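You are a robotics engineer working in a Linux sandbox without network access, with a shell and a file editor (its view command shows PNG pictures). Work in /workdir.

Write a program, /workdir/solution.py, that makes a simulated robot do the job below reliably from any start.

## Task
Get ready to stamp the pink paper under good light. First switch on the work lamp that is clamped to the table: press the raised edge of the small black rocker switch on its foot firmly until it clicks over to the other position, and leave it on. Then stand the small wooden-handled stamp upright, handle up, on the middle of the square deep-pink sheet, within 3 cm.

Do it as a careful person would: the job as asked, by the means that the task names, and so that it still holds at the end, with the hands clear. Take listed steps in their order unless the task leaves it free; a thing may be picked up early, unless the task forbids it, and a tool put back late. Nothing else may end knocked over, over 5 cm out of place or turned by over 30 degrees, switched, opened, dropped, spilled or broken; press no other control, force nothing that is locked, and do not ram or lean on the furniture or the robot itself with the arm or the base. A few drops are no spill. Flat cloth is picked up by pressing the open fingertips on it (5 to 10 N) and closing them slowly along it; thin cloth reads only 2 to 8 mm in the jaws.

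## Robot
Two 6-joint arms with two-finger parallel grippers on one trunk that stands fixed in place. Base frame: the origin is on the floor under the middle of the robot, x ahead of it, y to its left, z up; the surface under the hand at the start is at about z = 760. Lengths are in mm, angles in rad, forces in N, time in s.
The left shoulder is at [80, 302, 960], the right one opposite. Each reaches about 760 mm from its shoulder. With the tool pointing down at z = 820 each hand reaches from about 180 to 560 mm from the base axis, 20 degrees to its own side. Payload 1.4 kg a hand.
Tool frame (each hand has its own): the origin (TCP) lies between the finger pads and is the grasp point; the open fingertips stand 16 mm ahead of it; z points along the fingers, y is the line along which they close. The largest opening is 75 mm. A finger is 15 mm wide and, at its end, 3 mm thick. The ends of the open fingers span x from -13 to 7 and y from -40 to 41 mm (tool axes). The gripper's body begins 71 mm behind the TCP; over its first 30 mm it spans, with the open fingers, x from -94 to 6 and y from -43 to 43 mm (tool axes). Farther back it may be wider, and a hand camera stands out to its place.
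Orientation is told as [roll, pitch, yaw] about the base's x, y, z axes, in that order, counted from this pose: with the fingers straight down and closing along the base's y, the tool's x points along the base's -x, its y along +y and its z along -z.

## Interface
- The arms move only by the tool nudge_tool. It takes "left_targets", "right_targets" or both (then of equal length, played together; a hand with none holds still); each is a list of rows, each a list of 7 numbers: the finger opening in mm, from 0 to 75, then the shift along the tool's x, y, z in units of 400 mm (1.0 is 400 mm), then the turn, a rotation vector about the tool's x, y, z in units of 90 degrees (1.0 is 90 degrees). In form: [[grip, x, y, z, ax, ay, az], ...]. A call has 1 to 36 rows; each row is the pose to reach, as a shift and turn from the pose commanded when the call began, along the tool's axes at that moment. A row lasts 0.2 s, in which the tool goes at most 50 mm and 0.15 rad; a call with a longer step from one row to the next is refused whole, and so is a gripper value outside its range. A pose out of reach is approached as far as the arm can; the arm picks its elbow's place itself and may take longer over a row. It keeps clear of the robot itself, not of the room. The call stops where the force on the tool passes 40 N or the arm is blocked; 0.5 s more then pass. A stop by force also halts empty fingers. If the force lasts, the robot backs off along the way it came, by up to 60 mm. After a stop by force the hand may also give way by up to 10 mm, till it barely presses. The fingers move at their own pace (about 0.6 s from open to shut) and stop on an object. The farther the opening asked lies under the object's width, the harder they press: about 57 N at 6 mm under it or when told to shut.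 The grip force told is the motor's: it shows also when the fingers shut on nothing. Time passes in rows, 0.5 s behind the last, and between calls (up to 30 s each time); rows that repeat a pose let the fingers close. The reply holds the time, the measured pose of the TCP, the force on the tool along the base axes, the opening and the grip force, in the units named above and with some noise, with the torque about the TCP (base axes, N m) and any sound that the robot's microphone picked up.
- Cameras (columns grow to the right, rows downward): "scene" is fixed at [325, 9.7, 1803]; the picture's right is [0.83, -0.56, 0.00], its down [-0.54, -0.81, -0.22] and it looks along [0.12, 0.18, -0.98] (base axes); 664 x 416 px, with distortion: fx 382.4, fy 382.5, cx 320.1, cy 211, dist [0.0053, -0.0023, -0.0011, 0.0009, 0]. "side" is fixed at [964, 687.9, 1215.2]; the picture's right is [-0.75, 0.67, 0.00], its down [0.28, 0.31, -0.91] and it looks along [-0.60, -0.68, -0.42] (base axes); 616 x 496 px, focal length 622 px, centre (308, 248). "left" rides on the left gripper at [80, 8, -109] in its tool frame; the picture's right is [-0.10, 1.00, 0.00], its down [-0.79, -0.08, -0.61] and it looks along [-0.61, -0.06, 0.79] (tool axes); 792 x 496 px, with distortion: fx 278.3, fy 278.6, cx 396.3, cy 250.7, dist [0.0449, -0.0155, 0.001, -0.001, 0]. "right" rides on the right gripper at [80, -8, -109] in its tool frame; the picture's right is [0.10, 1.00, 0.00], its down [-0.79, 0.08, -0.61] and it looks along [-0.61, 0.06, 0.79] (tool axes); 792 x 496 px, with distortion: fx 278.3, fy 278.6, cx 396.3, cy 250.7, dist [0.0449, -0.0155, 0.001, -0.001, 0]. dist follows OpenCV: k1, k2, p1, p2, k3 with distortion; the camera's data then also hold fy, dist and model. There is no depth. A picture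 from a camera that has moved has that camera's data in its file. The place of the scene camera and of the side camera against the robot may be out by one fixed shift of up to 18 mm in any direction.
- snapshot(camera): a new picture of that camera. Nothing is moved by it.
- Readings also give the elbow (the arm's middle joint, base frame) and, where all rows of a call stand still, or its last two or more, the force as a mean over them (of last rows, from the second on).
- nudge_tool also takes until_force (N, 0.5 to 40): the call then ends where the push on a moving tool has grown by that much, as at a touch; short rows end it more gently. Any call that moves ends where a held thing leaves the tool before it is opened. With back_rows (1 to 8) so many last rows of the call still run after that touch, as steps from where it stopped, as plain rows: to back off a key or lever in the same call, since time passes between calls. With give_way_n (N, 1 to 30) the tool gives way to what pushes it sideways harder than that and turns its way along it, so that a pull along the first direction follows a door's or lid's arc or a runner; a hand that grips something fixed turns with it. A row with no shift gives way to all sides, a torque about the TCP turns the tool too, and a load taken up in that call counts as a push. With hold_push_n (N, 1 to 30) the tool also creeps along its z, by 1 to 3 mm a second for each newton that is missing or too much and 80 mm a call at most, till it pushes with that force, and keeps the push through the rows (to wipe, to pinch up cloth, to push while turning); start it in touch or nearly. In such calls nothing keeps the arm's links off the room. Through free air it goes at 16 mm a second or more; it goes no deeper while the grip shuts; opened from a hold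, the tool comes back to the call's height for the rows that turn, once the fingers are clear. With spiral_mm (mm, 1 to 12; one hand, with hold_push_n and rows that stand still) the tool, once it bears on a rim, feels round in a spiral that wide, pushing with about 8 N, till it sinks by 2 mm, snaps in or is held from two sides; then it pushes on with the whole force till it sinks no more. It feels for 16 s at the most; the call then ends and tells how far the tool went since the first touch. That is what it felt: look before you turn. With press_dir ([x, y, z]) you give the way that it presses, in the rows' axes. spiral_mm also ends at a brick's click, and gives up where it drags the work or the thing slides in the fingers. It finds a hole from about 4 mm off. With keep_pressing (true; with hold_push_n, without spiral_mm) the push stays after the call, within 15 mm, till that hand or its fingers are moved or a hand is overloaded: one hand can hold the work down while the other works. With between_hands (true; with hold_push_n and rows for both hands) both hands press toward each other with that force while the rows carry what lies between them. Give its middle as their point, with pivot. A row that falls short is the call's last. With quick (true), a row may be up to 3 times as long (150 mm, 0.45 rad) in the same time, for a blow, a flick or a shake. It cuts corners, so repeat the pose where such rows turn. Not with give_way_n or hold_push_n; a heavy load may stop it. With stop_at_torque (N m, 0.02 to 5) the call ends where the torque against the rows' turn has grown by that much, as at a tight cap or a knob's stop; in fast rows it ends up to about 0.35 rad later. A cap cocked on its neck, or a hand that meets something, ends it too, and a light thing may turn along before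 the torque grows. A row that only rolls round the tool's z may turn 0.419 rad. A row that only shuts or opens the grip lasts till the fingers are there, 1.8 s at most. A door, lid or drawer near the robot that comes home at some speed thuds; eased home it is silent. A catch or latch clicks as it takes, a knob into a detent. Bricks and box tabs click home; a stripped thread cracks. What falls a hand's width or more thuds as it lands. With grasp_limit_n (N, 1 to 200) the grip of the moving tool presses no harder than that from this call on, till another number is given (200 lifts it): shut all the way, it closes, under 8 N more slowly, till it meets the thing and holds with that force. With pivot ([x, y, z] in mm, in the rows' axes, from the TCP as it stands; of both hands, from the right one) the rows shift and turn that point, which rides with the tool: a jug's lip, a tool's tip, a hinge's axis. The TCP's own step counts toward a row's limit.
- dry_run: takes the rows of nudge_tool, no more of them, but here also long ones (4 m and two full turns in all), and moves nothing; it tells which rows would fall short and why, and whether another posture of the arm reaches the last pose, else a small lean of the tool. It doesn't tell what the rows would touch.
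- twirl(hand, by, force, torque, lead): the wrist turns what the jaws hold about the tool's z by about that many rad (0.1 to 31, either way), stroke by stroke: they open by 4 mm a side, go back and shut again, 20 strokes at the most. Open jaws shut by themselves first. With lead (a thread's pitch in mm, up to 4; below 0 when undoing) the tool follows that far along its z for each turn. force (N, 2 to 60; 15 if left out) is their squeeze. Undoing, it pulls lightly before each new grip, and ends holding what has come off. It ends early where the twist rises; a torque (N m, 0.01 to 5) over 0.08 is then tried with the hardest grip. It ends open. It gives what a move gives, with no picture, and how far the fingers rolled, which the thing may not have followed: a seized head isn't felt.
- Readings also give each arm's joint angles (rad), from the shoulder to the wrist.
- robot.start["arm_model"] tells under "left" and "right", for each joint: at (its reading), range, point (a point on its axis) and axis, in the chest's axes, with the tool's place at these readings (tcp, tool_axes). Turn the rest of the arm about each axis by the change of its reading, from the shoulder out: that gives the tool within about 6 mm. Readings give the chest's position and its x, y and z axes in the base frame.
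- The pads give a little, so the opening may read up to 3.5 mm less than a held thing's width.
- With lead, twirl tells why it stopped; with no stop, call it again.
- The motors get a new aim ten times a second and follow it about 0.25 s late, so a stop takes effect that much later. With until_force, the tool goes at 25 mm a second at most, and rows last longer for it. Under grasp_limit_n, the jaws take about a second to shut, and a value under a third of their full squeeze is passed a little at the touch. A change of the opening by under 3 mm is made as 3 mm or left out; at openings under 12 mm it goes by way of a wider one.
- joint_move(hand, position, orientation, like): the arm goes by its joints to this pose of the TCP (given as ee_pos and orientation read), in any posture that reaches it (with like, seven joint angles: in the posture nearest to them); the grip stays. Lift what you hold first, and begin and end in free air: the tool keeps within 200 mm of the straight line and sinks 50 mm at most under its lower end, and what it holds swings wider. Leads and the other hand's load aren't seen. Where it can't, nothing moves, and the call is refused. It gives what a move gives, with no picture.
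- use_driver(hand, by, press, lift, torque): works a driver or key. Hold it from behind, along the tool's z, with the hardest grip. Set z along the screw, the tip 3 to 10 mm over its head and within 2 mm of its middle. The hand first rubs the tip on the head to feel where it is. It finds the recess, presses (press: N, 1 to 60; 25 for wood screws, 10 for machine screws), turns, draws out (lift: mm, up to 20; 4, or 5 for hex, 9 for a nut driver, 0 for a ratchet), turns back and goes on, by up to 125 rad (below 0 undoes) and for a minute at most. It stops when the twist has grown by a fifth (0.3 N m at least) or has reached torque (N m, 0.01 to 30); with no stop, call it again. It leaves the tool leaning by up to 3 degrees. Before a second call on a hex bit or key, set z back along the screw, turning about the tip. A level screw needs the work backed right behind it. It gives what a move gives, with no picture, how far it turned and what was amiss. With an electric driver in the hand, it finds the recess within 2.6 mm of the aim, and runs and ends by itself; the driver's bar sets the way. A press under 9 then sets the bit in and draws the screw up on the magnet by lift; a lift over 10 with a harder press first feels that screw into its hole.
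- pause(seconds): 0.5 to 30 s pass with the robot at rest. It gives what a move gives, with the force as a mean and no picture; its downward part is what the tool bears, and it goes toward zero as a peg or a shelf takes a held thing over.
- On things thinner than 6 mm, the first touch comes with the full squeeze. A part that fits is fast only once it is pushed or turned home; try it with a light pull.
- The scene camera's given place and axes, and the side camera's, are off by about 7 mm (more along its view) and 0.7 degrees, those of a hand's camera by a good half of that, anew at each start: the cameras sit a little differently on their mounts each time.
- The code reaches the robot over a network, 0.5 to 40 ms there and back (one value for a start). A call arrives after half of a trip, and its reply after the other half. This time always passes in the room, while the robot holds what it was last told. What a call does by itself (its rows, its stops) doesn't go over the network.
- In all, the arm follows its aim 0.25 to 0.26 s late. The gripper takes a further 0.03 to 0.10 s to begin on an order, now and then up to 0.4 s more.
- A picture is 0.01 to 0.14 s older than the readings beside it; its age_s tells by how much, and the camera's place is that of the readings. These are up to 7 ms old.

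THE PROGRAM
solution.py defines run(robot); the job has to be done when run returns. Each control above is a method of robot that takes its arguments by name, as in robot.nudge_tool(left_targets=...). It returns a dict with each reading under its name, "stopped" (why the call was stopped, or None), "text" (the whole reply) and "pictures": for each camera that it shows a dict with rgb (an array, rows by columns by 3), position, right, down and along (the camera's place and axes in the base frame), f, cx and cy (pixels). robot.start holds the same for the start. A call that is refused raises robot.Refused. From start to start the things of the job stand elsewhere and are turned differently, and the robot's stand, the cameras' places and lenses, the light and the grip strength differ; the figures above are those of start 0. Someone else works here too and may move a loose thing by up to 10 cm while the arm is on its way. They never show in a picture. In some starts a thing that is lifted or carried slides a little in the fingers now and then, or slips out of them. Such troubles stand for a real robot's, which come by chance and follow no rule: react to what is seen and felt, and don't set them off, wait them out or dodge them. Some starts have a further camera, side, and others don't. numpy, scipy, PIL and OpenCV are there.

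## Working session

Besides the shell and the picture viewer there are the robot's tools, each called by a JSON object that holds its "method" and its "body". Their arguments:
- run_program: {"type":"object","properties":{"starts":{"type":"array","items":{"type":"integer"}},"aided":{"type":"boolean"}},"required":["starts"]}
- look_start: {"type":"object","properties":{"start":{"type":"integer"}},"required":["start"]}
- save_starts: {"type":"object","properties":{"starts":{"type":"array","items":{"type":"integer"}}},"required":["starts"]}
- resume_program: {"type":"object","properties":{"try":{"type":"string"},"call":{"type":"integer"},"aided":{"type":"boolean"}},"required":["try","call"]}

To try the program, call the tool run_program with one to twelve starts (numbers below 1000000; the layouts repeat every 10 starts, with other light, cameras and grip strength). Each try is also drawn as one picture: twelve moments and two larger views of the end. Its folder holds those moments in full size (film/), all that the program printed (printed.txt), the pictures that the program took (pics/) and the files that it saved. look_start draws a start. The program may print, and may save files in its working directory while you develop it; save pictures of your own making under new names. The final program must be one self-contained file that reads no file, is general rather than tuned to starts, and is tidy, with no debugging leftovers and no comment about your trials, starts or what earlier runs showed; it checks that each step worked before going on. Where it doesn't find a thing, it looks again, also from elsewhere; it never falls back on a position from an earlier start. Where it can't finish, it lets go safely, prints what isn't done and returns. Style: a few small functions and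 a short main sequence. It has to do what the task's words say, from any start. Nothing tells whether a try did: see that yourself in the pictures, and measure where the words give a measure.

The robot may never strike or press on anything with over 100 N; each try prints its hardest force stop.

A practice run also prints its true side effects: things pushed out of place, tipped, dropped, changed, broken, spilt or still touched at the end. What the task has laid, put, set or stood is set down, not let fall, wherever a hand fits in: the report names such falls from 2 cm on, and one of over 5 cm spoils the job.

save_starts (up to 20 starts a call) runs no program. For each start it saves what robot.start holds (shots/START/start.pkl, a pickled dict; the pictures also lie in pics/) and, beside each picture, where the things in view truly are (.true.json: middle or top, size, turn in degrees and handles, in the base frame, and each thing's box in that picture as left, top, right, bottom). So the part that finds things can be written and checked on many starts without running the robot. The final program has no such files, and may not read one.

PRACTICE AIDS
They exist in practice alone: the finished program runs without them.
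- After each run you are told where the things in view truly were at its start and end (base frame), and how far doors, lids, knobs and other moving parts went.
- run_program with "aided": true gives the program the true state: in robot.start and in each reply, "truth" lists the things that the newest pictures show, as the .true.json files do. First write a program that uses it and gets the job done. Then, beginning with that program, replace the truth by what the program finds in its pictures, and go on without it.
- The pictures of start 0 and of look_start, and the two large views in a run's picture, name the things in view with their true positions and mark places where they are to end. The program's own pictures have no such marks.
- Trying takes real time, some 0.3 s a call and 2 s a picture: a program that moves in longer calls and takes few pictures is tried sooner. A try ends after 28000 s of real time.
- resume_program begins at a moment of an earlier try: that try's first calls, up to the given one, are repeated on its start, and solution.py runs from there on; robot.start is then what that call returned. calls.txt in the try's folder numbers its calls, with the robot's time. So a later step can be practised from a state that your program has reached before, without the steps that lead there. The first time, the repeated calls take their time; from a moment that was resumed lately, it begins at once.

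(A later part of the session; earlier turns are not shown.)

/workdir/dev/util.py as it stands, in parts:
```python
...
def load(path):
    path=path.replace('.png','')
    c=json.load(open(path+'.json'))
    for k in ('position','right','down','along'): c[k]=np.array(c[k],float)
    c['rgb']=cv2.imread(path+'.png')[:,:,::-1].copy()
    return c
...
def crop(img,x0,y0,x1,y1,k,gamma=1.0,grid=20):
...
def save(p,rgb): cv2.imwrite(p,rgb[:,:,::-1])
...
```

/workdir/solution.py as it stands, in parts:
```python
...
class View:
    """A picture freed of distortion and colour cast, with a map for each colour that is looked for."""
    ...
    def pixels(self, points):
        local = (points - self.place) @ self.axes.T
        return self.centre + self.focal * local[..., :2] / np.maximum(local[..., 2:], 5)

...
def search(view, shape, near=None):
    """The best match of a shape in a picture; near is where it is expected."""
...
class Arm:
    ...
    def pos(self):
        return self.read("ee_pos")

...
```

```bash
cd /workdir && cat solution.py
```

```text
"""Switch on the work lamp, then stand the stamp on the middle of the pink sheet.

Things are found by fitting simple solids to the pictures: roughly from above, then from ever closer with the
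camera of the hand that works on them. Lengths are in mm, in the base frame unless said otherwise.
"""
import itertools
from collections import namedtuple
from contextlib import suppress

import cv2
import numpy as np
from scipy.ndimage import map_coordinates
from scipy.optimize import least_squares
from scipy.spatial.transform import Rotation

TABLE = 760.0
UP = np.array([0.0, 0.0, 1.0])
FLAT = 1 - UP
norm = np.linalg.norm


def unit(v):
    return v / norm(v, axis=-1, keepdims=True)


def dot(a, b):
    return (a * b).sum(-1, keepdims=True)


def turn(axes, degrees):
    return Rotation.from_euler(axes, degrees, degrees=True).as_matrix()


def bearing(v):
    return np.degrees(np.arctan2(v[1], v[0]))


def upright(rot):
    return turn("z", bearing(rot[:, 0]))


def box(*sides):
    return np.array(list(itertools.product(*sides)), float)


def lathe(*profile):
    a = np.linspace(0, 2 * np.pi, 24, endpoint=False)
    return np.vstack([np.c_[r * np.cos(a), r * np.sin(a), np.full(24, z)] for r, z in profile])


# ---- The things ----
# A shape has convex parts with their colours, the turns worth trying, the likeness that counts as a find,
# and rods (end, end, radius) that the arms keep off. The lamp's origin is on the table under its switch.

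Shape = namedtuple("Shape", "name parts yaws enough rods", defaults=((), 0, ()))
Seen = namedtuple("Seen", "pos rot score")

ROCKER = Shape("switch", [(box((-6.8, 6.8), (-10.2, 10.2), (-2.7, 2.7)), "black")], enough=0.6)
ROCKER_MIDDLE = 26.2 * UP
RAISED_EDGE = np.array([0, -8.5, 31])
LAMP = Shape("lamp", [(box((-29, 29), (-25, 98), (0, 20)), "white"),
                      (ROCKER.parts[0][0] @ turn("x", -12).T + ROCKER_MIDDLE + [0, 0.7, 0], "black")],
             yaws=range(0, 360, 15), enough=0.6,
             rods=[((0, 50, 0), (0, 50, 495), 26), ((0, 50, 495), (0, -380, 495), 32),
                   ((-60, -403, 455), (60, -403, 455), 70)])
STAMP = Shape("stamp", [(box((-17, 17), (-17, 17), (1, 16)), "wood"), (lathe((6, 16), (5.5, 28)), "brown"),
                        (lathe((5.5, 28), (12.5, 51), (11, 57), (6, 62)), "brown")],
              yaws=range(0, 90, 15), enough=0.5, rods=[((0, 0, 10), (0, 0, 35), 30)])
KNOB = 52 * UP
SHEET = Shape("pink sheet", [(box((-74, 74), (-74, 74), (0,)), "pink")], yaws=range(0, 90, 15), enough=0.6)

# In the tool's frame: the ends of the open fingers, the point that presses and the point that holds.
FINGER = np.array([(6, 37.8, 15), (6, 40, 15), (-4, 37.5, 15), (6, 43.5, -4), (-20, 37.7, -2)])
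FINGERS = Shape("fingers", [(FINGER, "black"), (FINGER * [1, -1, 1], "black")], enough=0.4)
FINGERTIP = np.array([1, 0, 15])
PADS = np.array([-2.5, 0, 2])


# ---- Seeing ----

class View:
    """A picture freed of distortion and colour cast, with a map for each colour that is looked for."""

    def __init__(self, picture, shift=0, fixed=True):
        self.fixed = fixed
        self.place = np.array(picture["position"]) + shift
        self.axes = np.array([picture["right"], picture["down"], picture["along"]])
        self.focal = np.array([picture["f"], picture.get("fy", picture["f"])])
        self.centre = np.array([picture["cx"], picture["cy"]])
        lens = np.vstack([np.c_[np.diag(self.focal), self.centre], UP])
        rgb = cv2.undistort(picture["rgb"], lens, np.array(picture.get("dist", [0.0] * 5), float))
        rgb = cv2.GaussianBlur(rgb.astype(np.float32), (0, 0), 0.7) + 2
        lit = rgb[rgb.mean(2) > 40][::7]
        self.rgb = rgb = rgb / np.median(lit / lit.mean(1, keepdims=True), 0)
        hue, sat, val = cv2.split(cv2.cvtColor(rgb, cv2.COLOR_RGB2HSV))
        coloured = sat * val > 14
        white = np.sqrt(rgb.min(2) / 150)
        pale = np.minimum(0.2, 0.6 - val / 450)
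        maps = {"pink": coloured & (hue > 312) & (hue < 348) & (sat > 0.33),
                "brown": coloured & (hue > 5) & (hue < 24.5) & (sat > 0.33) & (sat < 1.22 - hue / 55),
                "wood": coloured & (hue > 24.5) & (hue < 47) & (sat > pale) & (sat < 0.75),
                "white": white, "black": -white}
        self.maps = {name: m.astype(np.float32) for name, m in maps.items()}

    def pixels(self, points):
        local = (points - self.place) @ self.axes.T
        return self.centre + self.focal * local[..., :2] / np.maximum(local[..., 2:], 5)

    def ray(self, pixel):
        return unit(np.append((pixel - self.centre) / self.focal, 1) @ self.axes)

    def scale(self, point):
        return self.focal[0] / max((point - self.place) @ self.axes[2], 50)


def likeness(view, shape, pos, rot):
    """How well the picture matches the shape drawn at this pose, from 0 to 1."""
    outlines = [view.pixels(pos + corners @ rot.T) for corners, _ in shape.parts]
    rim = int(np.clip(0.1 * np.ptp(shape.parts[0][0][:, 0]) * view.scale(pos) + 2, 3, 20))
    low = np.maximum(np.vstack(outlines).min(0) - rim, 0).astype(int)
    high = np.minimum(np.vstack(outlines).max(0) + rim + 2, view.rgb.shape[1::-1]).astype(int)
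    if (high - low).min() < 8:
        return 0
    colours = list(dict.fromkeys(colour for _, colour in shape.parts))
    label = np.zeros((high - low)[::-1], np.uint8)
    for outline, (_, colour) in zip(outlines, shape.parts):
        hull = cv2.convexHull(np.round(8 * (outline - low)).astype(np.int32))
        cv2.fillConvexPoly(label, hull, 1 + colours.index(colour), shift=3)
    scores = []
    for k, colour in enumerate(colours):
        near = cv2.dilate(np.uint8(label == k + 1), np.ones((2 * rim + 1,) * 2, np.uint8)) > 0
        inside, seen = label[near] == k + 1, view.maps[colour][low[1]:high[1], low[0]:high[0]][near]
        if inside.sum() < 8 or inside.all() or seen[inside].mean() < seen[~inside].mean() + 0.09:
            return 0
        scores.append(np.corrcoef(inside, seen)[0, 1])
    return np.prod(scores) ** (1 / len(scores))


def edges(view, corners, image, reach):
    """Points on a convex part's outline, their normals in the picture and the edge pixels found nearby."""
    ring = corners[cv2.convexHull(view.pixels(corners).astype(np.float32), returnPoints=False).ravel()]
    ring = np.vstack([ring, ring[:1]])
    length = np.append(0, np.cumsum(norm(np.diff(ring, axis=0), axis=1)))
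    at = np.linspace(0, length[-1], 70, endpoint=False)
    points, ahead = (np.stack([np.interp(s, length, c) for c in ring.T], 1) for s in (at, at + 0.05))
    pixels = view.pixels(points)
    normals = unit((view.pixels(ahead) - pixels) @ [[0, -1], [1, 0]] + 1e-9)
    steps = np.arange(-reach - 1, reach + 1.01, 0.25)
    across = pixels[:, None] + steps[:, None] * normals[:, None]
    values = np.stack([map_coordinates(c, across.T[::-1], order=1, cval=np.nan).T for c in cv2.split(image)])
    drop = np.nan_to_num(values[..., :-8] - values[..., 8:])
    drop = drop[0] if image.ndim == 2 else norm(drop, axis=0) / 100
    peak = (drop * (1 - 0.3 * abs(steps[4:-4]) / reach)).argmax(1)
    top = drop[np.arange(len(peak)), peak]
    weight = np.maximum(drop - 0.6 * top[:, None], 0) * (abs(np.arange(drop.shape[1]) - peak[:, None]) < 7) + 1e-9
    found = pixels + normals * (weight @ steps[4:-4] / weight.sum(1))[:, None]
    good = (top > 0.12) & (peak > 0) & (peak < drop.shape[1] - 1)
    return points[good], normals[good], found[good]


def fit(view, shape, guess, doubt, slack):
    """Slide and turn the shape from a guess, known within doubt (mm, rad), till its outline lies on the edges."""
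    def posed(x):
        return guess.pos + x[:3], Rotation.from_rotvec(x[3:]).as_matrix() @ guess.rot

    def misfit(x):
        pos, rot = posed(x)
        off = ((view.pixels(pos + points @ rot.T) - pixels) * normals).sum(1) / (reach / 4)
        return np.append(np.arcsinh(off) * np.sqrt(30 / len(off)), x / doubt)

    x = np.zeros(6)
    for reach in [*np.geomspace(max(slack * view.scale(guess.pos), 3), 2.5, 4), 2]:
        pos, rot = posed(x)
        found = [edges(view, pos + corners @ rot.T, view.maps[colour] if reach > 2 else view.rgb, reach)
                 for corners, colour in shape.parts]
        points, normals, pixels = (np.vstack(f) for f in zip(*found))
        if len(points) < 15:
            return guess._replace(score=0)
        points = (points - pos) @ rot
        x = least_squares(misfit, x, x_scale=[1, 1, 1, 0.01, 0.01, 0.01], max_nfev=12).x
    return Seen(*posed(x), likeness(view, shape, *posed(x)))


def blobs(view, colour):
    """Middles and areas of the patches of a colour; black ones count only on white and off the gripper's body."""
    mask = view.maps[colour] > 0.5
    if colour == "black":
        white = view.maps["white"]
        size = int(22 * view.focal[0] / max(view.place[2] - TABLE, 120)) | 1
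        around = cv2.morphologyEx(white, cv2.MORPH_CLOSE, np.ones((size + 4, size + 4), np.uint8))
        mask = (white < 0.83 * around) & (around > 0.5)
        if not view.fixed:
            mask[int(view.centre[1] + 0.3 * view.focal[1]):] = False
    _, _, stats, centres = cv2.connectedComponentsWithStats(mask.astype(np.uint8))
    return [(c, area) for c, area in zip(centres[1:], stats[1:, 4]) if area > 8]


def rated(view, shape, pos, rot):
    """A pose with its likeness, which is 0 where the thing would not be on the table."""
    level = abs(pos[2] - TABLE) < (30 if view.fixed else 15 + 0.13 * norm(pos - view.place))
    on_table = level and 150 < pos[0] < 950 and abs(pos[1]) < 700
    return Seen(pos, rot, likeness(view, shape, pos, rot) if on_table else 0)


def best(seen):
    return max(seen, key=lambda s: s.score, default=Seen(np.zeros(3), np.eye(3), 0))


def refine(view, shape, guess):
    """Improve a guess by ever smaller shifts and turns, then fit it to the edges."""
    ways = np.eye(3)[:2] if view.fixed else np.vstack([view.axes[:2], 2 * unit(guess.pos - view.place)])
    size = np.ptp(shape.parts[0][0][:, 0])
    for share in (0.2, 0.2, 0.2, 0.1, 0.1, 0.1, 0.05, 0.05):
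        poses = [(guess.pos + share * size * way, guess.rot) for way in [*ways, *-ways]]
        poses += [(guess.pos, turn("z", share * way) @ guess.rot) for way in (-60, 0, 60)]
        guess = best(rated(view, shape, *pose) for pose in poses)
    doubt = [100, 100, 6, 0.01, 0.01, 1] if view.fixed else [100, 100, 20, 0.05, 0.05, 1]
    return rated(view, shape, *fit(view, shape, guess, doubt, 0.15 * size)[:2])


def search(view, shape, near=None):
    """The best match of a shape in a picture; near is where it is expected."""
    corners, colour = shape.parts[-1]
    middle = corners[:, 2].mean() * UP
    guesses = []
    for pixel, area in blobs(view, colour):
        ray = view.ray(pixel)
        to_table = (TABLE + middle[2] - view.place[2]) / min(ray[2], -0.01)
        for distance in [to_table, norm(near.pos + middle - view.place)] if near else [to_table]:
            pos = view.place + distance * ray - middle
            expected = cv2.contourArea(cv2.convexHull(view.pixels(pos + corners).astype(np.float32)))
            if 0.15 < area / (expected + 1) < 2.5:
                guesses.append(best(rated(view, shape, pos, rot) for rot in turn("z", np.c_[shape.yaws])))
    guesses = sorted((g for g in guesses if g.score), key=lambda g: -g.score)[:4]
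    if near:
        guesses.append(Seen(near.pos, upright(near.rot), 0))
    return best(refine(view, shape, guess) for guess in guesses)


# ---- Moving ----

DOWN = np.diag([-1.0, 1.0, -1.0])
SIDES = {"left": 1, "right": -1}
OPEN = 75
LIFT = 21  # the stamp is carried low, so that it comes to no harm if it slips
TRUNK_MIDDLE, TRUNK_HALF = np.array([(55, 0, 850), (120, 420, 30)])
OFF_TRUNK = np.array([200, -np.inf, 0])  # least coordinates at which the fingers rise past the trunk


class Failed(Exception):
    """A step has not worked."""


def aim(yaw, tilt, roll=0):
    """Tool axes: fingers down, leant forward by tilt and to the left by roll, turned by yaw (degrees)."""
    return turn("xyz", np.stack(np.broadcast_arrays(roll, np.negative(tilt), yaw), -1)) @ DOWN


def body(base, pos, rot, grip):
    """Balls that cover an arm and its line of sight at these tool poses, their radii, and the reach to spare."""
    x, z = rot[..., 0], rot[..., 2]
    wrist = pos - 44 * x - 166 * z
    out = unit((wrist - base) * FLAT)
    across = np.cross(UP, out)
    link = unit(z - dot(z, across) * across)
    ahead = np.cross(link, across)
    shoulder, knuckle = base + 20 * out, wrist - 74 * link
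    span = norm(knuckle - shoulder, axis=1, keepdims=True)
    way = (knuckle - shoulder) / span
    along = np.minimum((span ** 2 + 264 ** 2 - 252 ** 2) / (2 * span), 264)
    elbow = shoulder + along * way + np.sqrt(264 ** 2 - along ** 2) * np.cross(way, across)
    bend = np.arctan2(dot(np.cross(knuckle - elbow, link), across), dot(knuckle - elbow, link))
    roll = np.arccos(np.clip(dot(-x, ahead), -1, 1))
    angles = np.hstack([1.54 - abs(bend - 0.24), 2 - roll, 0.9 - abs(dot(z, across))])
    spare = np.hstack([516 - span, span - 95, 200 * angles]).min(1)
    w, sign = grip / 2, np.sign(base[1])
    half = np.array([(0, w + 2, 10, 7), (-10, w + 2, -15, 14), (-8, w + 10, -50, 16), (-90, w + 2, -58, 10),
                     (-8, 33, -80, 14), (-80, 33, -80, 14)])
    hand = np.vstack([half, half * [1, -1, 1, 1], [(-44, 0, -depth, 31) for depth in (110, 140, 170, 200)],
                      [(40, 4 * sign, -118, 8), (87, 8 * sign, -118, 15), (25, 0, -35, 8), (50, 0, -70, 8)]])
    links = [wrist + 45 * ahead, wrist + 65 * ahead,
             *np.linspace(knuckle, elbow, 7), *np.linspace(elbow, shoulder, 7)[1:4]]
    balls = np.hstack([pos[..., None, :] + hand[:, :3] @ rot.transpose(0, 2, 1), np.stack(links, 1)])
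    return balls, np.append(hand[:, 3], [40] * len(links)), spare


def line(start, end, count):
    """Evenly spaced tool poses after start, up to end."""
    share = np.arange(1, count + 1)[:, None] / count
    spin = Rotation.from_matrix(end[1] @ start[1].T).as_rotvec()
    return start[0] + share * (end[0] - start[0]), Rotation.from_rotvec(share * spin).as_matrix() @ start[1]


class Arm:
    """One arm with its camera. The room, which both share, holds what stands in their way as rods."""

    def __init__(self, robot, side, room):
        self.robot, self.side, self.room = robot, side, room
        self.base = np.array([60, 300 * SIDES[side], 960])
        self.reply, self.heard = robot.start, ""
        self.grip = OPEN
        self.mount = None  # the camera's shift on the hand, once it is measured
        self.taken_at = None  # the tool's height when it took the stamp, while it holds it

    def read(self, name):
        return np.array(self.reply[f"{self.side}_{name}"], float)

    @property
    def pos(self):
        return self.read("ee_pos")

    @property
    def rot(self):
        return Rotation.from_euler("xyz", self.read("orientation")).as_matrix() @ DOWN

    def view(self):
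< truncated lines 317-342 >
...list())

    def margins(self, pos, rot, grip):
        """For each pose, the distances to spare from the room and from the joint limits."""
        balls, radii, spare = body(self.base, pos, rot, grip)
        trunk = norm(np.maximum(abs(balls - TRUNK_MIDDLE) - TRUNK_HALF, 0), axis=-1)
        gaps = [balls[..., 2] - TABLE - 8, trunk - 3]
        for owner, rods in self.room.items():
            for a, b, radius in rods if owner != self.side else []:
                share = np.clip(dot(balls - a, b - a) / (dot(b - a, b - a) + 1e-6), 0, 1)
                gaps.append(norm(balls - a - share * (b - a), axis=-1) - radius)
        return (np.min(gaps, 0) - radii).min(1), spare

    def ease(self, pos, rot, grip, *offsets):
        """How well each pose suits the arm, there and at some offsets; below 0 it is blocked or out of reach."""
        clear, spare = np.min([self.margins(pos + offset, rot, grip) for offset in (0, *offsets)], 0)
        least = np.minimum(clear, spare)
        return np.where(least < 0, least, 2 * np.minimum(clear, 15) + np.minimum(spare, 35))

    def travel(self, pos, rot):
        """Go to a pose, by way of another one if the straight line is not clear."""
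        start, end = (self.pos, self.rot), (pos, rot)
        here, there = np.min(self.margins(*map(np.array, zip(start, end)), self.grip), 0)
        (middle, _), (halfway, _) = line(start, end, 2)
        offsets = sorted(box((0, -100, 100, -200), (0, -120, 120), (0,) if self.taken_at else (0, 60)), key=norm)
        detours = [[(middle + offset, axes), end] for offset in offsets for axes in (halfway, self.rot, rot)]
        for route in [[end], *detours] if there > -10 else []:
            legs = [line(a, b, 20) for a, b in zip([start, *route], route)]
            if np.min([self.margins(*leg, self.grip) for leg in legs]) >= min(10, here, there) - 3:
                for leg in route:
                    self.move(*leg)
                return
        raise Failed(f"the {self.side} arm has no clear way")

    def swing(self, heading, radius, height, tilt):
        """Go to the clearest of a few poses about the shoulder; heading is in degrees outward."""
        yaws = SIDES[self.side] * (heading + np.array([0, 15, -15, 30, -30]))
        pos = self.base * FLAT + height * UP + radius * turn("z", yaws[:, None])[..., 0]
        k = self.ease(pos, aim(yaws, tilt), self.grip).argmax()
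        if norm(pos[k] - self.pos) > 15:
            self.travel(pos[k], aim(yaws[k], tilt))

    def park(self):
        self.swing(25, 250, 910, 0)

    def calibrate(self):
        """Find how the camera sits on the hand from the open fingers, held up against the wall."""
        for heading in (-25, 0, -50):
            if self.mount is None:
                self.grip = OPEN
                self.swing(heading, 330, 950, 62)
                fingers = fit(self.view(), FINGERS, Seen(self.pos, self.rot, 0), [6, 6, 6, 0.005, 0.005, 0.005], 8)
                if fingers.score > FINGERS.enough:
                    self.mount = self.rot.T @ (self.pos - fingers.pos)

    def press(self):
        """Press down ever harder till a click is heard, then ease off."""
        with suppress(Failed):
            for force in (4, 6, 8, 11, 14, 18, 24):
                if "click" not in self.heard:
                    self.push(force, 2, 1.4)
            self.push(1, 5, 1.4)

    def touch_down(self):
        """Lower the load till the table bears it, and take the push off again."""
        self.move(self.pos * FLAT + (self.taken_at + 15) * UP, self.rot)
        for _ in range(3):
            self.push(2, 2, 0.4)
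            if self.pos[2] < self.taken_at + 6:
                break
        self.move(self.pos + 6 * UP, self.rot)

    def rise(self, height):
        """Go straight up to a height; the soft joints give up a push only move by move."""
        for _ in range(6):
            if self.pos[2] < height - 8:
                self.move(np.maximum(self.pos * FLAT + height * UP, OFF_TRUNK), self.rot)

    def set_grip(self, grip):
        self.grip = grip
        self.nudge([[0] * 6] * 3)


# ---- Finding ----

def note(room, shape, thing):
    """Enter a thing as an obstacle for the arms."""
    room[shape.name] = [(thing.pos + upright(thing.rot) @ a, thing.pos + upright(thing.rot) @ b, radius)
                        for a, b, radius in shape.rods]


def survey(robot, arms):
    """Pictures from above with the arms drawn back, then from each hand at a few places."""
    for arm in arms:
        arm.park()
    yield View(robot.snapshot(camera="scene")["pictures"]["scene"])
    for heading, arm in itertools.product((-40, -5, -70), arms):
        arm.swing(heading, 260, 980, 0)
        view = arm.view()
        arm.park()
        yield view


def find(views, room, *shapes):
    """Each of the things, from the first picture that shows it well."""
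    found = {}
    for view in views:
        for shape in shapes:
            if shape.name not in found and (thing := search(view, shape)).score > shape.enough:
                found[shape.name] = thing
                note(room, shape, thing)
        if len(found) == len(shapes):
            return [found[shape.name] for shape in shapes]
    raise Failed("not in sight: " + ", ".join(shape.name for shape in shapes if shape.name not in found))


def close_in(arm, shape, thing, point, rot, offsets):
    """Bring the hand by stages to offsets from a point of a thing, and return the thing as last seen."""
    for offset in offsets:
        arm.travel(thing.pos + thing.rot @ point + offset, rot)
        seen = search(arm.view(), shape, thing)
        if seen.score < 0.8 * shape.enough or norm(seen.pos - thing.pos) > 10 + 0.6 * norm(offset):
            raise Failed(f"the {shape.name} is not where it was seen")
        thing = seen
        if shape is LAMP:
            note(arm.room, shape, thing)
    return thing


# ---- The lamp ----

def plan_press(arms, lamp):
    """The arm and its axes for the switch: the fingertip lies across the raised edge, with its outer end lower."""
    yaw, tilt, roll = box(range(-90, -29, 5), range(-30, -11, 3), range(0, 46, 3)).T
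    rot = upright(lamp.rot) @ aim(yaw, tilt, roll)
    pos = lamp.pos + upright(lamp.rot) @ RAISED_EDGE - rot @ FINGERTIP
    ease = np.array([arm.ease(pos, rot, 0, 30 * UP) for arm in arms])
    merit = np.where(ease > 0, ease + 200 + 2 * (tilt - roll), ease)
    which, k = np.unravel_index(merit.argmax(), merit.shape)
    return arms[which], rot[k]


def touch_rocker(arm, lamp, edge, rot):
    """Rest the fingertip lightly on the raised edge, and again if the camera shows that it has landed elsewhere."""
    spot = lamp.pos + lamp.rot @ edge - rot @ FINGERTIP
    for tries_left in (2, 1, 0):
        for height in (15, 12, 9):
            arm.move(spot + height * UP, rot)
        arm.push(1, 2, 0.3)
        lamp = fit(arm.view(), LAMP, lamp, [10, 10, 10, 0.03, 0.03, 0.03], 6)
        miss = ((arm.pos + arm.rot @ FINGERTIP - lamp.pos) @ lamp.rot - edge) * FLAT
        if (abs(miss) < [5.5, 4, 1]).all() or "click" in arm.heard or not tries_left:
            return
        spot = spot - lamp.rot @ np.clip(miss, -8, 8)
        arm.rise(spot[2] + 25)


def is_on(arm, lamp):
    """Whether the switch has clicked, or is seen to lean the other way."""
    view = arm.view()
    lamp = fit(view, LAMP, lamp, [10, 10, 10, 0.02, 0.02, 0.02], 6)
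    level = Seen(lamp.pos + lamp.rot @ ROCKER_MIDDLE, lamp.rot, 0)
    rocker = fit(view, ROCKER, level, [3, 3, 3, 0.5, 0.02, 0.02], 3)
    return "click" in arm.heard or (rocker.score > ROCKER.enough and rocker.rot[:, 1] @ lamp.rot[:, 2] > 0.1)


def switch_on(robot, arms):
    lamp, = find(survey(robot, arms), arms[0].room, LAMP)
    arm, rot = plan_press(arms, lamp)
    arm.calibrate()
    arm.grip = 0
    stages = np.array([(-40, -25, 65), (-14, -8, 42), (0, 0, 24)]) @ upright(lamp.rot).T
    for aside in (0, -3, 3):
        edge = RAISED_EDGE + [0, aside, 0]
        lamp = close_in(arm, LAMP, lamp, edge, rot, stages - rot @ FINGERTIP)
        touch_rocker(arm, lamp, edge, rot)
        arm.press()
        spot = lamp.pos + lamp.rot @ edge - rot @ FINGERTIP
        arm.rise(spot[2] + 30)
        arm.move(spot + stages[0], rot)
        if is_on(arm, lamp):
            return
    raise Failed("the switch has not gone over")


# ---- The stamp ----

def plan_carry(arms, stamp, sheet):
    """The arm, its axes at the stamp, its turn on the way, and a stop halfway if no one grip reaches the sheet."""
    tilt, twist = np.meshgrid(np.arange(-36, 61, 3), np.arange(-80, 81, 10), indexing="ij")

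    def by_tilt(arm, place, short):
        out = unit((place - arm.base) * FLAT)
        yaw = bearing(out) + twist
        rot = aim(yaw.ravel(), tilt.ravel())
        pos = np.maximum(place * FLAT, OFF_TRUNK) + TABLE * UP + KNOB - rot @ PADS - short * out
        ease = arm.ease(pos, rot, OPEN, hover(rot)).reshape(tilt.shape)
        merit = np.where(ease > 0, ease - 0.2 * abs(twist) - 0.2 * abs(tilt), -np.inf)
        return merit.max(1), yaw[0, merit.argmax(1)]

    for share, short, least in ((1, 0, 10), (1, 25, 5), (0.5, 0, 5), (0.25, 0, -50)):
        goal = stamp.pos + share * (sheet.pos - stamp.pos)
        options = []
        for arm in arms:
            (taking, take), (putting, put) = by_tilt(arm, stamp.pos, 0), by_tilt(arm, goal, short)
            options += zip(np.minimum(taking, putting), itertools.repeat(arm), tilt[:, 0], take, put)
        merit, arm, lean, take, put = max(options, key=lambda option: option[0])
        if merit > least:
            return arm, aim(take, lean), turn("z", put - take), None if share == 1 else goal
    raise Failed("the stamp is out of reach")


def hover(rot):
    """The offset, up and back, from which the hand comes to the stamp and to which it leaves it."""
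    return 60 * UP - 60 * rot[..., 2] * FLAT


def check_hold(arm):
    if not 8 < arm.read("width") < 30:
        raise Failed("the stamp is not in the fingers")


def pick_up(arm, stamp, rot):
    """Take the stamp by its knob and lift it clear of the table."""
    arm.calibrate()
    arm.grip = OPEN
    stamp = close_in(arm, STAMP, stamp, KNOB, rot, [hover(rot) - rot @ PADS])
    rot = stamp.rot @ upright(stamp.rot).T @ rot
    stamp = close_in(arm, STAMP, stamp, KNOB, rot, np.outer((0.55, 0.3, 0.12), hover(rot)) - rot @ PADS)
    arm.move(stamp.pos + stamp.rot @ KNOB - rot @ PADS, rot)
    arm.set_grip(0)
    arm.taken_at = arm.pos[2]
    check_hold(arm)
    arm.rise(arm.taken_at + LIFT)
    check_hold(arm)


def carry(arm, place, rot, short=0):
    """Bring the stamp over a place, or short of it (past it if negative), as far as the arm reaches."""
    pos = (place - rot @ PADS) * FLAT + (arm.taken_at + LIFT) * UP
    points = pos - np.arange(short, 300, 2)[:, None] * unit((pos - arm.base) * FLAT)
    spare = body(arm.base, points, np.tile(rot, (len(points), 1, 1)), 0)[2]
    arm.travel(points[(spare > 2).argmax()], rot)
    check_hold(arm)


def hanging(arm, view, sheet):
    """The offset from the finger pads to the spot on the sheet that the stamp's base hangs over."""
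    pads = arm.pos + arm.rot @ PADS
    turns = turn("z", np.c_[STAMP.yaws])
    guess = best(Seen(pads - KNOB, rot, likeness(view, STAMP, pads - KNOB, rot)) for rot in turns)
    stamp = fit(view, STAMP, guess, [10, 10, 10, 0.2, 0.2, 1], 10)
    normal = sheet.rot[:, 2]
    base = stamp.pos if stamp.score > STAMP.enough else pads
    return base - normal * ((base - sheet.pos) @ normal) - pads


def carry_to_sheet(arm, sheet, rot):
    """Bring the stamp over the middle of the sheet by the hand's camera; a little past it, as it sinks inward."""
    for _ in range(4):
        carry(arm, sheet.pos, rot, 75)
        expected, sheet = sheet, search(arm.view(), SHEET, sheet)
        if sheet.score < 0.8 * SHEET.enough:
            raise Failed("the hand's camera does not show the pink sheet")
        if norm((sheet.pos - expected.pos) * FLAT) < 35:
            carry(arm, sheet.pos, rot, 20)
            view = arm.view()
            closer = fit(view, SHEET, sheet, [10, 10, 4, 0.02, 0.02, 0.05], 12)
            if closer.score > 0.8 * SHEET.enough:
                carry(arm, closer.pos - hanging(arm, view, closer), rot, -6)
                return closer
    raise Failed("the pink sheet does not stay in one place")


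def let_go(arm):
    """Set down what is held, open the fingers and draw them back."""
    if arm.taken_at:
        if arm.read("width") > 8:
            with suppress(Failed):
                arm.touch_down()
            arm.set_grip(OPEN)
        arm.taken_at = None
    if arm.pos[2] < TABLE + 100:
        if arm.grip < OPEN:
            arm.rise(TABLE + 115)
        else:
            arm.move(arm.pos + hover(arm.rot), arm.rot)


def check_stand(arm, sheet):
    """Look from further back whether the stamp stands upright on the middle of the sheet."""
    arm.move(arm.pos + 0.7 * hover(arm.rot), arm.rot)
    view = arm.view()
    stamp, sheet = search(view, STAMP, sheet), search(view, SHEET, sheet)
    sight, normal = stamp.pos - view.place, sheet.rot[:, 2]
    off = view.place + sight * ((sheet.pos - view.place) @ normal) / (sight @ normal) - sheet.pos
    if stamp.score < STAMP.enough or sheet.score < 0.8 * SHEET.enough or norm(off) > 25:
        raise Failed("the stamp is not seen standing on the middle of the sheet")
    note(arm.room, STAMP, stamp)


def stand_stamp(robot, arms):
    room = arms[0].room
    stamp, sheet = find(survey(robot, arms), room, STAMP, SHEET)
    del room[STAMP.name]
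    arm, rot, spin, stop = plan_carry(arms, stamp, sheet)
    pick_up(arm, stamp, rot)
    if stop is not None:
        carry(arm, stop, spin @ arm.rot)
        raise Failed("the stamp needs another grip")
    sheet = carry_to_sheet(arm, sheet, spin @ arm.rot)
    let_go(arm)
    check_stand(arm, sheet)
    arm.park()


# ---- The job ----

def persist(step, robot, arms, tries):
    """Try a step till it has worked, letting go after each failure; tells whether it has."""
    for _ in range(tries):
        try:
            step(robot, arms)
            return True
        except (Failed, robot.Refused) as trouble:
            print(f"{step.__name__}: {trouble}")
        for arm in arms:
            with suppress(Failed, robot.Refused):
                let_go(arm)
    return False


def run(robot):
    room = {}
    arms = [Arm(robot, side, room) for side in SIDES]
    pictures = robot.start["pictures"]
    with suppress(Failed):
        find((View(pictures[name], fixed=name == "scene") for name in ("scene", *SIDES)), room, LAMP, STAMP)
    if not persist(switch_on, robot, arms, 3):
        print("Not done: the lamp is not switched on, and the stamp is not moved.")
    elif not persist(stand_stamp, robot, arms, 8):
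        print("Not done: the stamp does not stand on the middle of the pink sheet.")
    for arm in arms:
        with suppress(Failed, robot.Refused):
            arm.park()
```

View /workdir/runs/027_start1003/film.png

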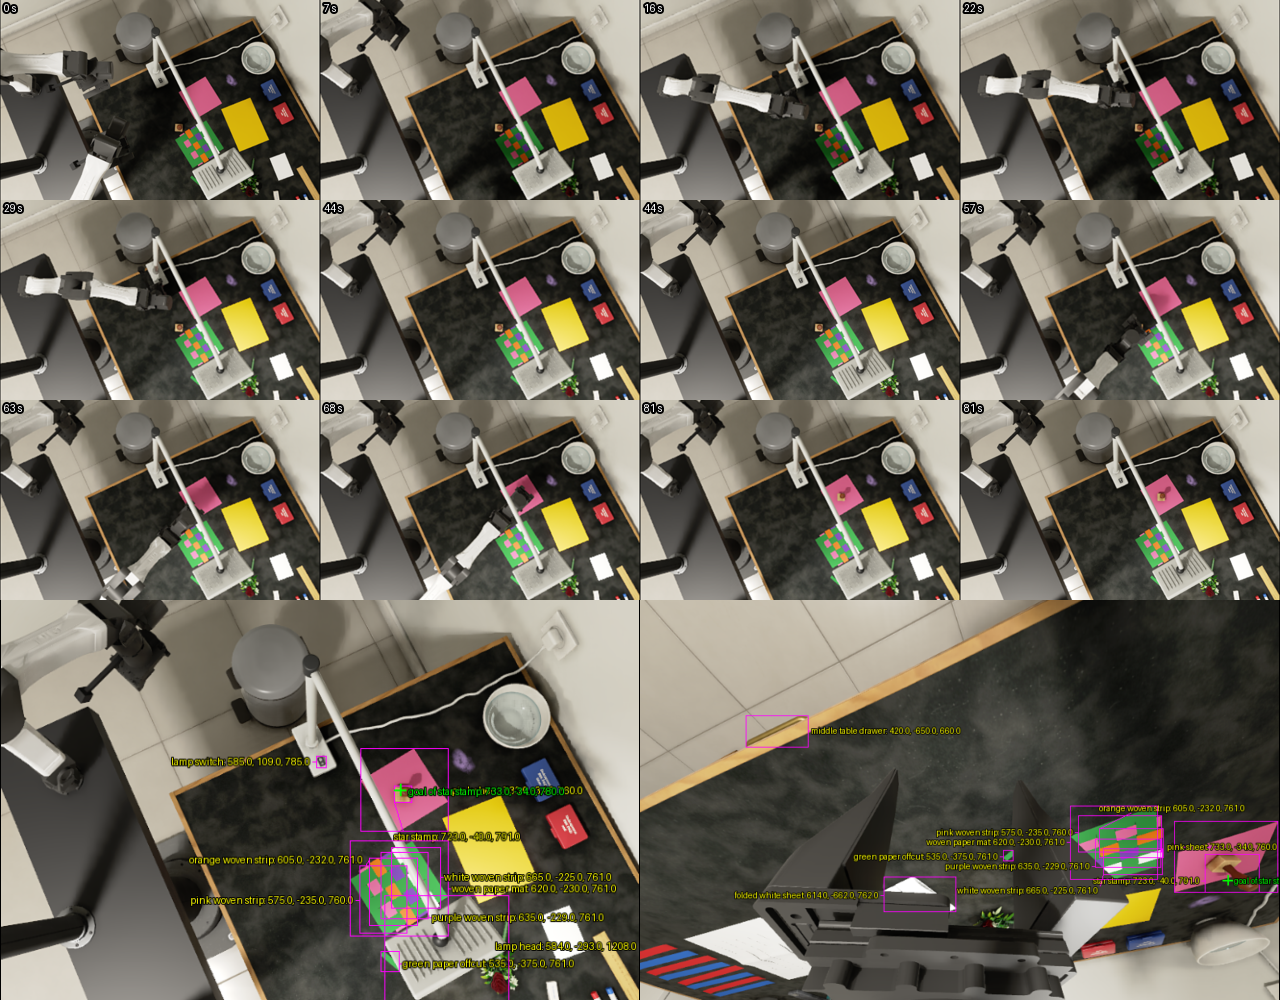

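```bash
cd /workdir && for s in 1000 1001 1002 1003 1004 1005 1006 1007 1008 1009; do echo "== $s: $(cmp solution.py runs/027_start$s/solution.py && echo same file)"; cat runs/027_start$s/printed.txt; done; ls runs/027_start1006/film runs/027_start1006/pics; cat runs/027_start1006/calls.txt | tail -70
```

```text
== 1000: same file
== 1001: same file
== 1002: same file
== 1003: same file
== 1004: same file
== 1005: same file
== 1006: same file
stand_stamp: the stamp is not where it was seen
== 1007: same file
stand_stamp: the stamp is not where it was seen
== 1008: same file
stand_stamp: the stamp is not where it was seen
== 1009: same file
runs/027_start1006/film:
00_0s.png
01_7s.png
02_17s.png
03_23s.png
04_38s.png
05_47s.png
06_52s.png
07_57s.png
08_69s.png
09_75s.png
10_88s.png
11_92s.png

runs/027_start1006/pics:
000_left.json
000_left.png
000_right.json
000_right.png
000_scene.json
000_scene.png
000_side.json
000_side.png
004_scene.json
004_scene.png
006_right.json
006_right.png
009_right.json
009_right.png
011_right.json
011_right.png
013_right.json
013_right.png
019_right.json
019_right.png
028_right.json
028_right.png
031_scene.json
031_scene.png
034_right.json
034_right.png
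036_scene.json
036_scene.png
038_right.json
038_right.png
041_right.json
041_right.png
043_right.json
043_right.png
045_right.json
045_right.png
052_right.json
052_right.png
054_right.json
054_right.png
064_right.json
064_right.png
1 4.0 s nudge_tool
2 6.7 s nudge_tool
3 6.8 s snapshot
4 11.5 s nudge_tool
5 11.6 s snapshot
6 16.6 s nudge_tool
7 16.6 s snapshot
8 18.8 s nudge_tool
9 18.9 s snapshot
10 20.7 s nudge_tool
11 20.7 s snapshot
12 22.7 s nudge_tool
13 23.9 s nudge_tool
14 25.0 s nudge_tool
15 27.5 s nudge_tool
16 27.6 s snapshot
17 30.2 s nudge_tool
18 32.7 s nudge_tool
19 38.3 s nudge_tool
20 39.6 s nudge_tool
21 41.0 s nudge_tool
22 42.3 s nudge_tool
23 42.3 s snapshot
24 46.6 s nudge_tool
25 46.6 s snapshot
26 51.7 s nudge_tool
27 51.7 s snapshot
28 56.5 s nudge_tool
29 56.5 s snapshot
30 61.1 s nudge_tool
31 61.2 s snapshot
32 62.8 s nudge_tool
33 62.8 s snapshot
34 64.2 s nudge_tool
35 64.2 s snapshot
36 65.6 s nudge_tool
37 65.6 s snapshot
38 67.0 s nudge_tool
39 68.5 s nudge_tool
40 69.9 s nudge_tool
41 75.2 s nudge_tool
42 75.2 s snapshot
43 77.5 s nudge_tool
44 77.5 s snapshot
45 78.8 s nudge_tool
46 80.0 s nudge_tool
47 82.5 s nudge_tool
48 83.6 s nudge_tool
49 85.2 s nudge_tool
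50 86.7 s nudge_tool
51 88.0 s nudge_tool
52 88.1 s snapshot
53 92.5 s nudge_tool
```

```bash
cd /workdir && cat > /tmp/cmp.py <<'E'
import glob, json, sys, numpy as np, cv2
from PIL import Image, ImageDraw
sys.path.insert(0,'/workdir'); sys.dont_write_bytecode=True
import solution as S
rows=[]
for s in (1006,1007,1008):
    fs=sorted(glob.glob(f'runs/027_start{s}/pics/*_scene.png'))
    out=[]
    for f in fs:
        d=json.load(open(f[:-4]+'.json')); d=d.get('camera',d) if isinstance(d.get('camera'),dict) else d
        d['rgb']=np.array(Image.open(f).convert('RGB'))
        v=S.View(d); t=S.search(v,S.STAMP)
        print(s,f[-13:],t.pos.round(),round(float(t.score),2))
        out.append((f,v.pixels(t.pos),d['rgb']))
    c=((out[-2][1]+out[-1][1])/2).astype(int)
    row=[]
    for f,p,rgb in out[-2:]:
        im=Image.fromarray(rgb).crop((c[0]-100,c[1]-55,c[0]+100,c[1]+55)).resize((600,330),Image.LANCZOS)
        ImageDraw.Draw(im).text((4,4),f'{s} {f[-13:]}',fill=(255,0,0)); row.append(np.array(im))
    rows.append(np.hstack(row))
Image.fromarray(np.vstack(rows)).save('dev/second_looks.png')
E
python3 /tmp/cmp.py
```

```text
1006 000_scene.png [ 304. -174.  762.] 0.8
1006 004_scene.png [ 304. -174.  760.] 0.73
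1006 031_scene.png [ 305. -174.  760.] 0.7
1006 036_scene.png [ 316. -277.  759.] 0.72
1007 000_scene.png [371. -31. 757.] 0.78
1007 004_scene.png [371. -31. 757.] 0.75
1007 031_scene.png [371. -31. 757.] 0.77
1007 040_scene.png [371. -31. 757.] 0.78
1008 000_scene.png [391.  97. 755.] 0.86
1008 005_scene.png [391.  97. 756.] 0.86
1008 033_scene.png [391.  96. 755.] 0.84
1008 038_scene.png [473.  75. 759.] 0.83
```

```bash
cd /workdir && python3 - <<'E'
import glob, numpy as np
from PIL import Image, ImageDraw
ims=[]
for s in range(1000,1010):
    f=sorted(glob.glob(f'runs/027_start{s}/film/*.png'))[-1]
    im=Image.open(f).convert('RGB').resize((560,350),Image.LANCZOS)
    ImageDraw.Draw(im).text((4,4),str(s),fill=(255,0,0)); ims.append(np.array(im))
ims+= [np.zeros_like(ims[0])]*2
Image.fromarray(np.vstack([np.hstack(ims[i:i+3]) for i in range(0,12,3)])).save('dev/ends_027.png')
E
```

```text
(no output)
```

View /workdir/dev/second_looks.png

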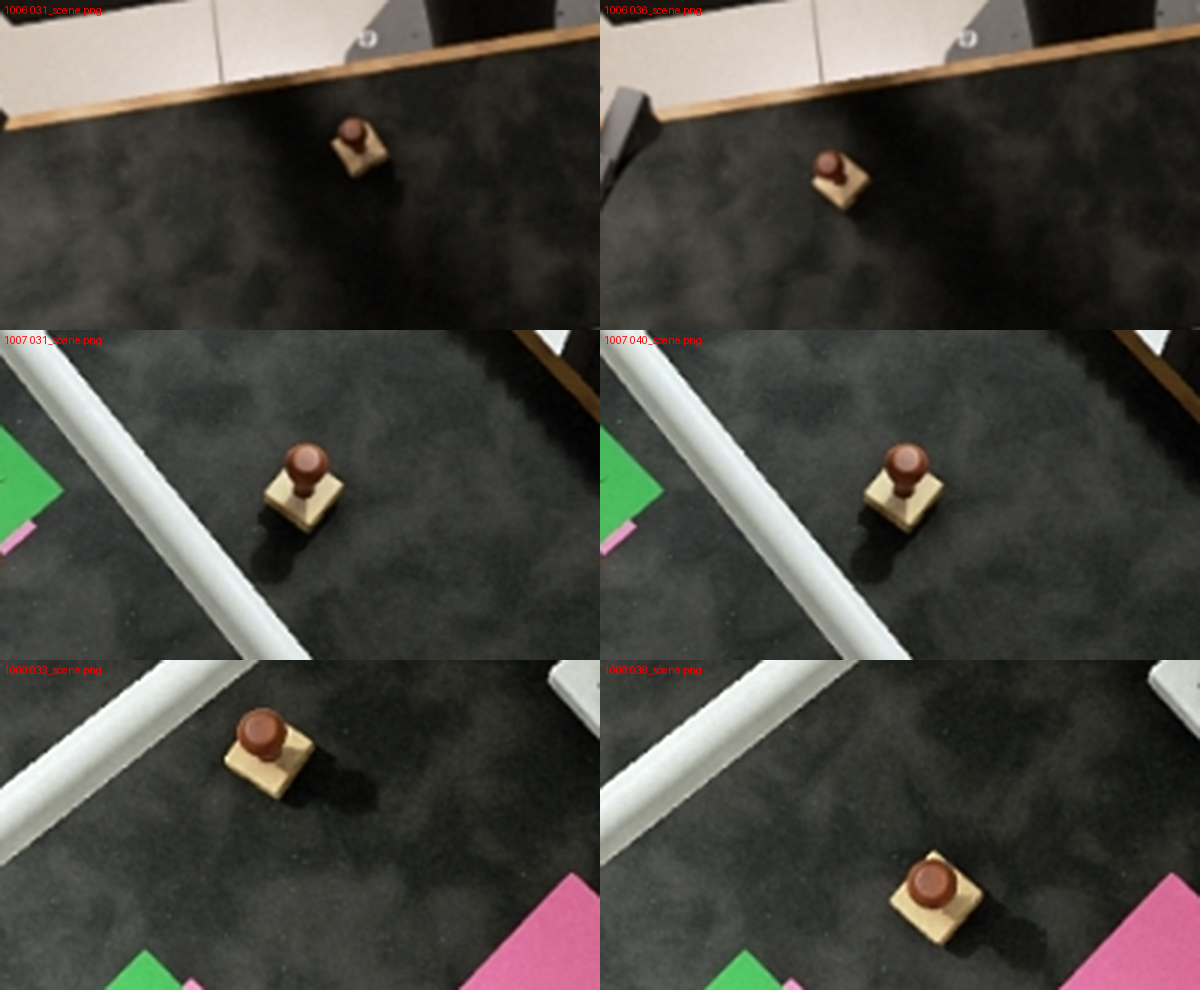

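View /workdir/dev/ends_027.png

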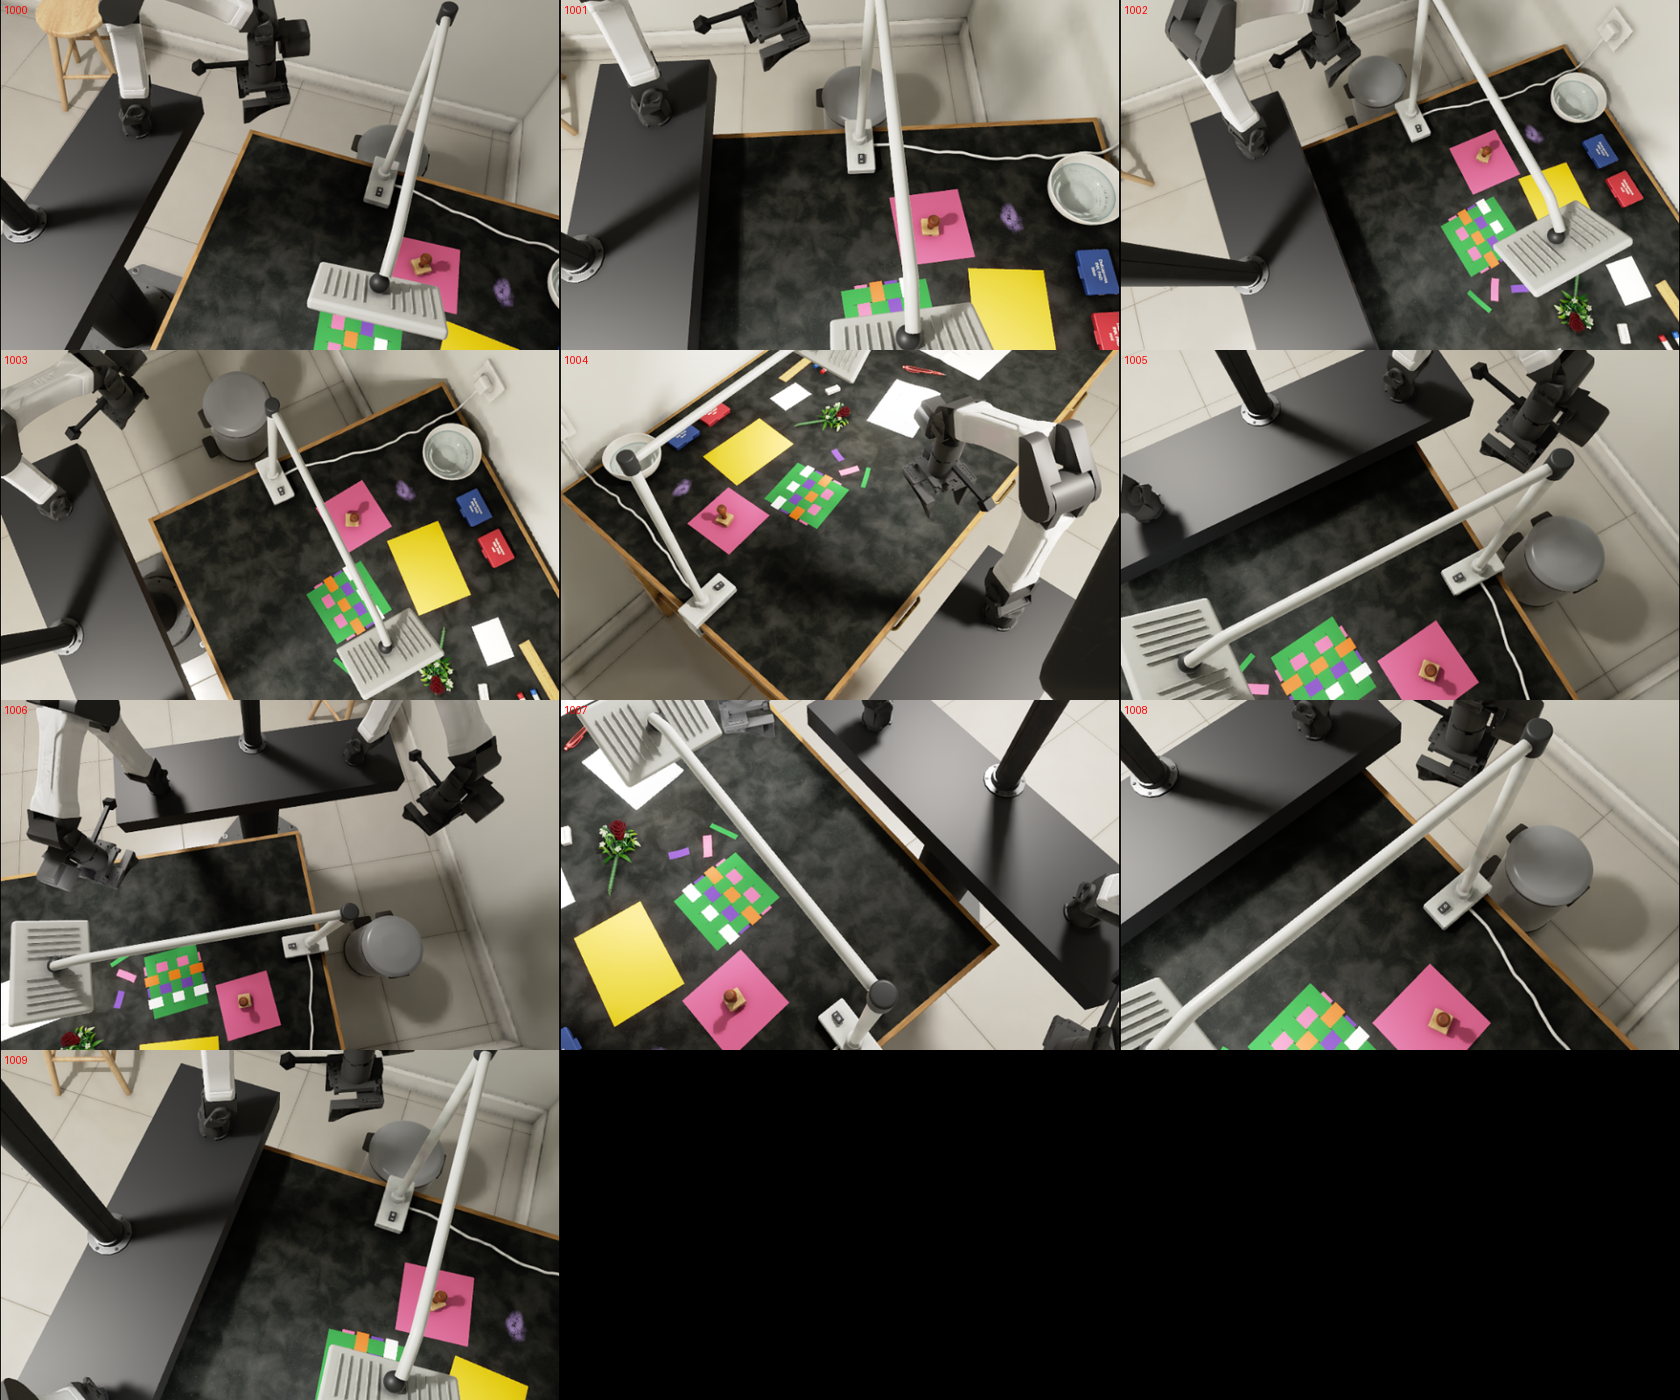

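```bash
cd /workdir && ls runs/027_start1007/pics/*.png; cat runs/027_start1007/calls.txt | sed -n 20,45p
```

```text
runs/027_start1007/pics/000_left.png
runs/027_start1007/pics/000_right.png
runs/027_start1007/pics/000_scene.png
runs/027_start1007/pics/000_side.png
runs/027_start1007/pics/004_scene.png
runs/027_start1007/pics/006_left.png
runs/027_start1007/pics/009_left.png
runs/027_start1007/pics/011_left.png
runs/027_start1007/pics/013_left.png
runs/027_start1007/pics/019_left.png
runs/027_start1007/pics/027_left.png
runs/027_start1007/pics/031_scene.png
runs/027_start1007/pics/033_right.png
runs/027_start1007/pics/036_right.png
runs/027_start1007/pics/040_scene.png
runs/027_start1007/pics/042_right.png
runs/027_start1007/pics/045_right.png
runs/027_start1007/pics/047_right.png
runs/027_start1007/pics/049_right.png
runs/027_start1007/pics/057_right.png
runs/027_start1007/pics/059_right.png
runs/027_start1007/pics/069_right.png
20 37.1 s nudge_tool
21 38.4 s nudge_tool
22 38.4 s snapshot
23 40.7 s nudge_tool
24 45.4 s nudge_tool
25 45.4 s snapshot
26 49.7 s nudge_tool
27 49.7 s snapshot
28 51.7 s nudge_tool
29 51.7 s snapshot
30 55.8 s nudge_tool
31 57.9 s nudge_tool
32 58.0 s snapshot
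33 62.6 s nudge_tool
34 62.6 s snapshot
35 64.1 s nudge_tool
36 64.1 s snapshot
37 65.5 s nudge_tool
38 65.5 s snapshot
39 66.8 s nudge_tool
40 66.8 s snapshot
41 68.2 s nudge_tool
42 70.1 s nudge_tool
43 71.4 s nudge_tool
44 72.5 s nudge_tool
45 76.6 s nudge_tool
```

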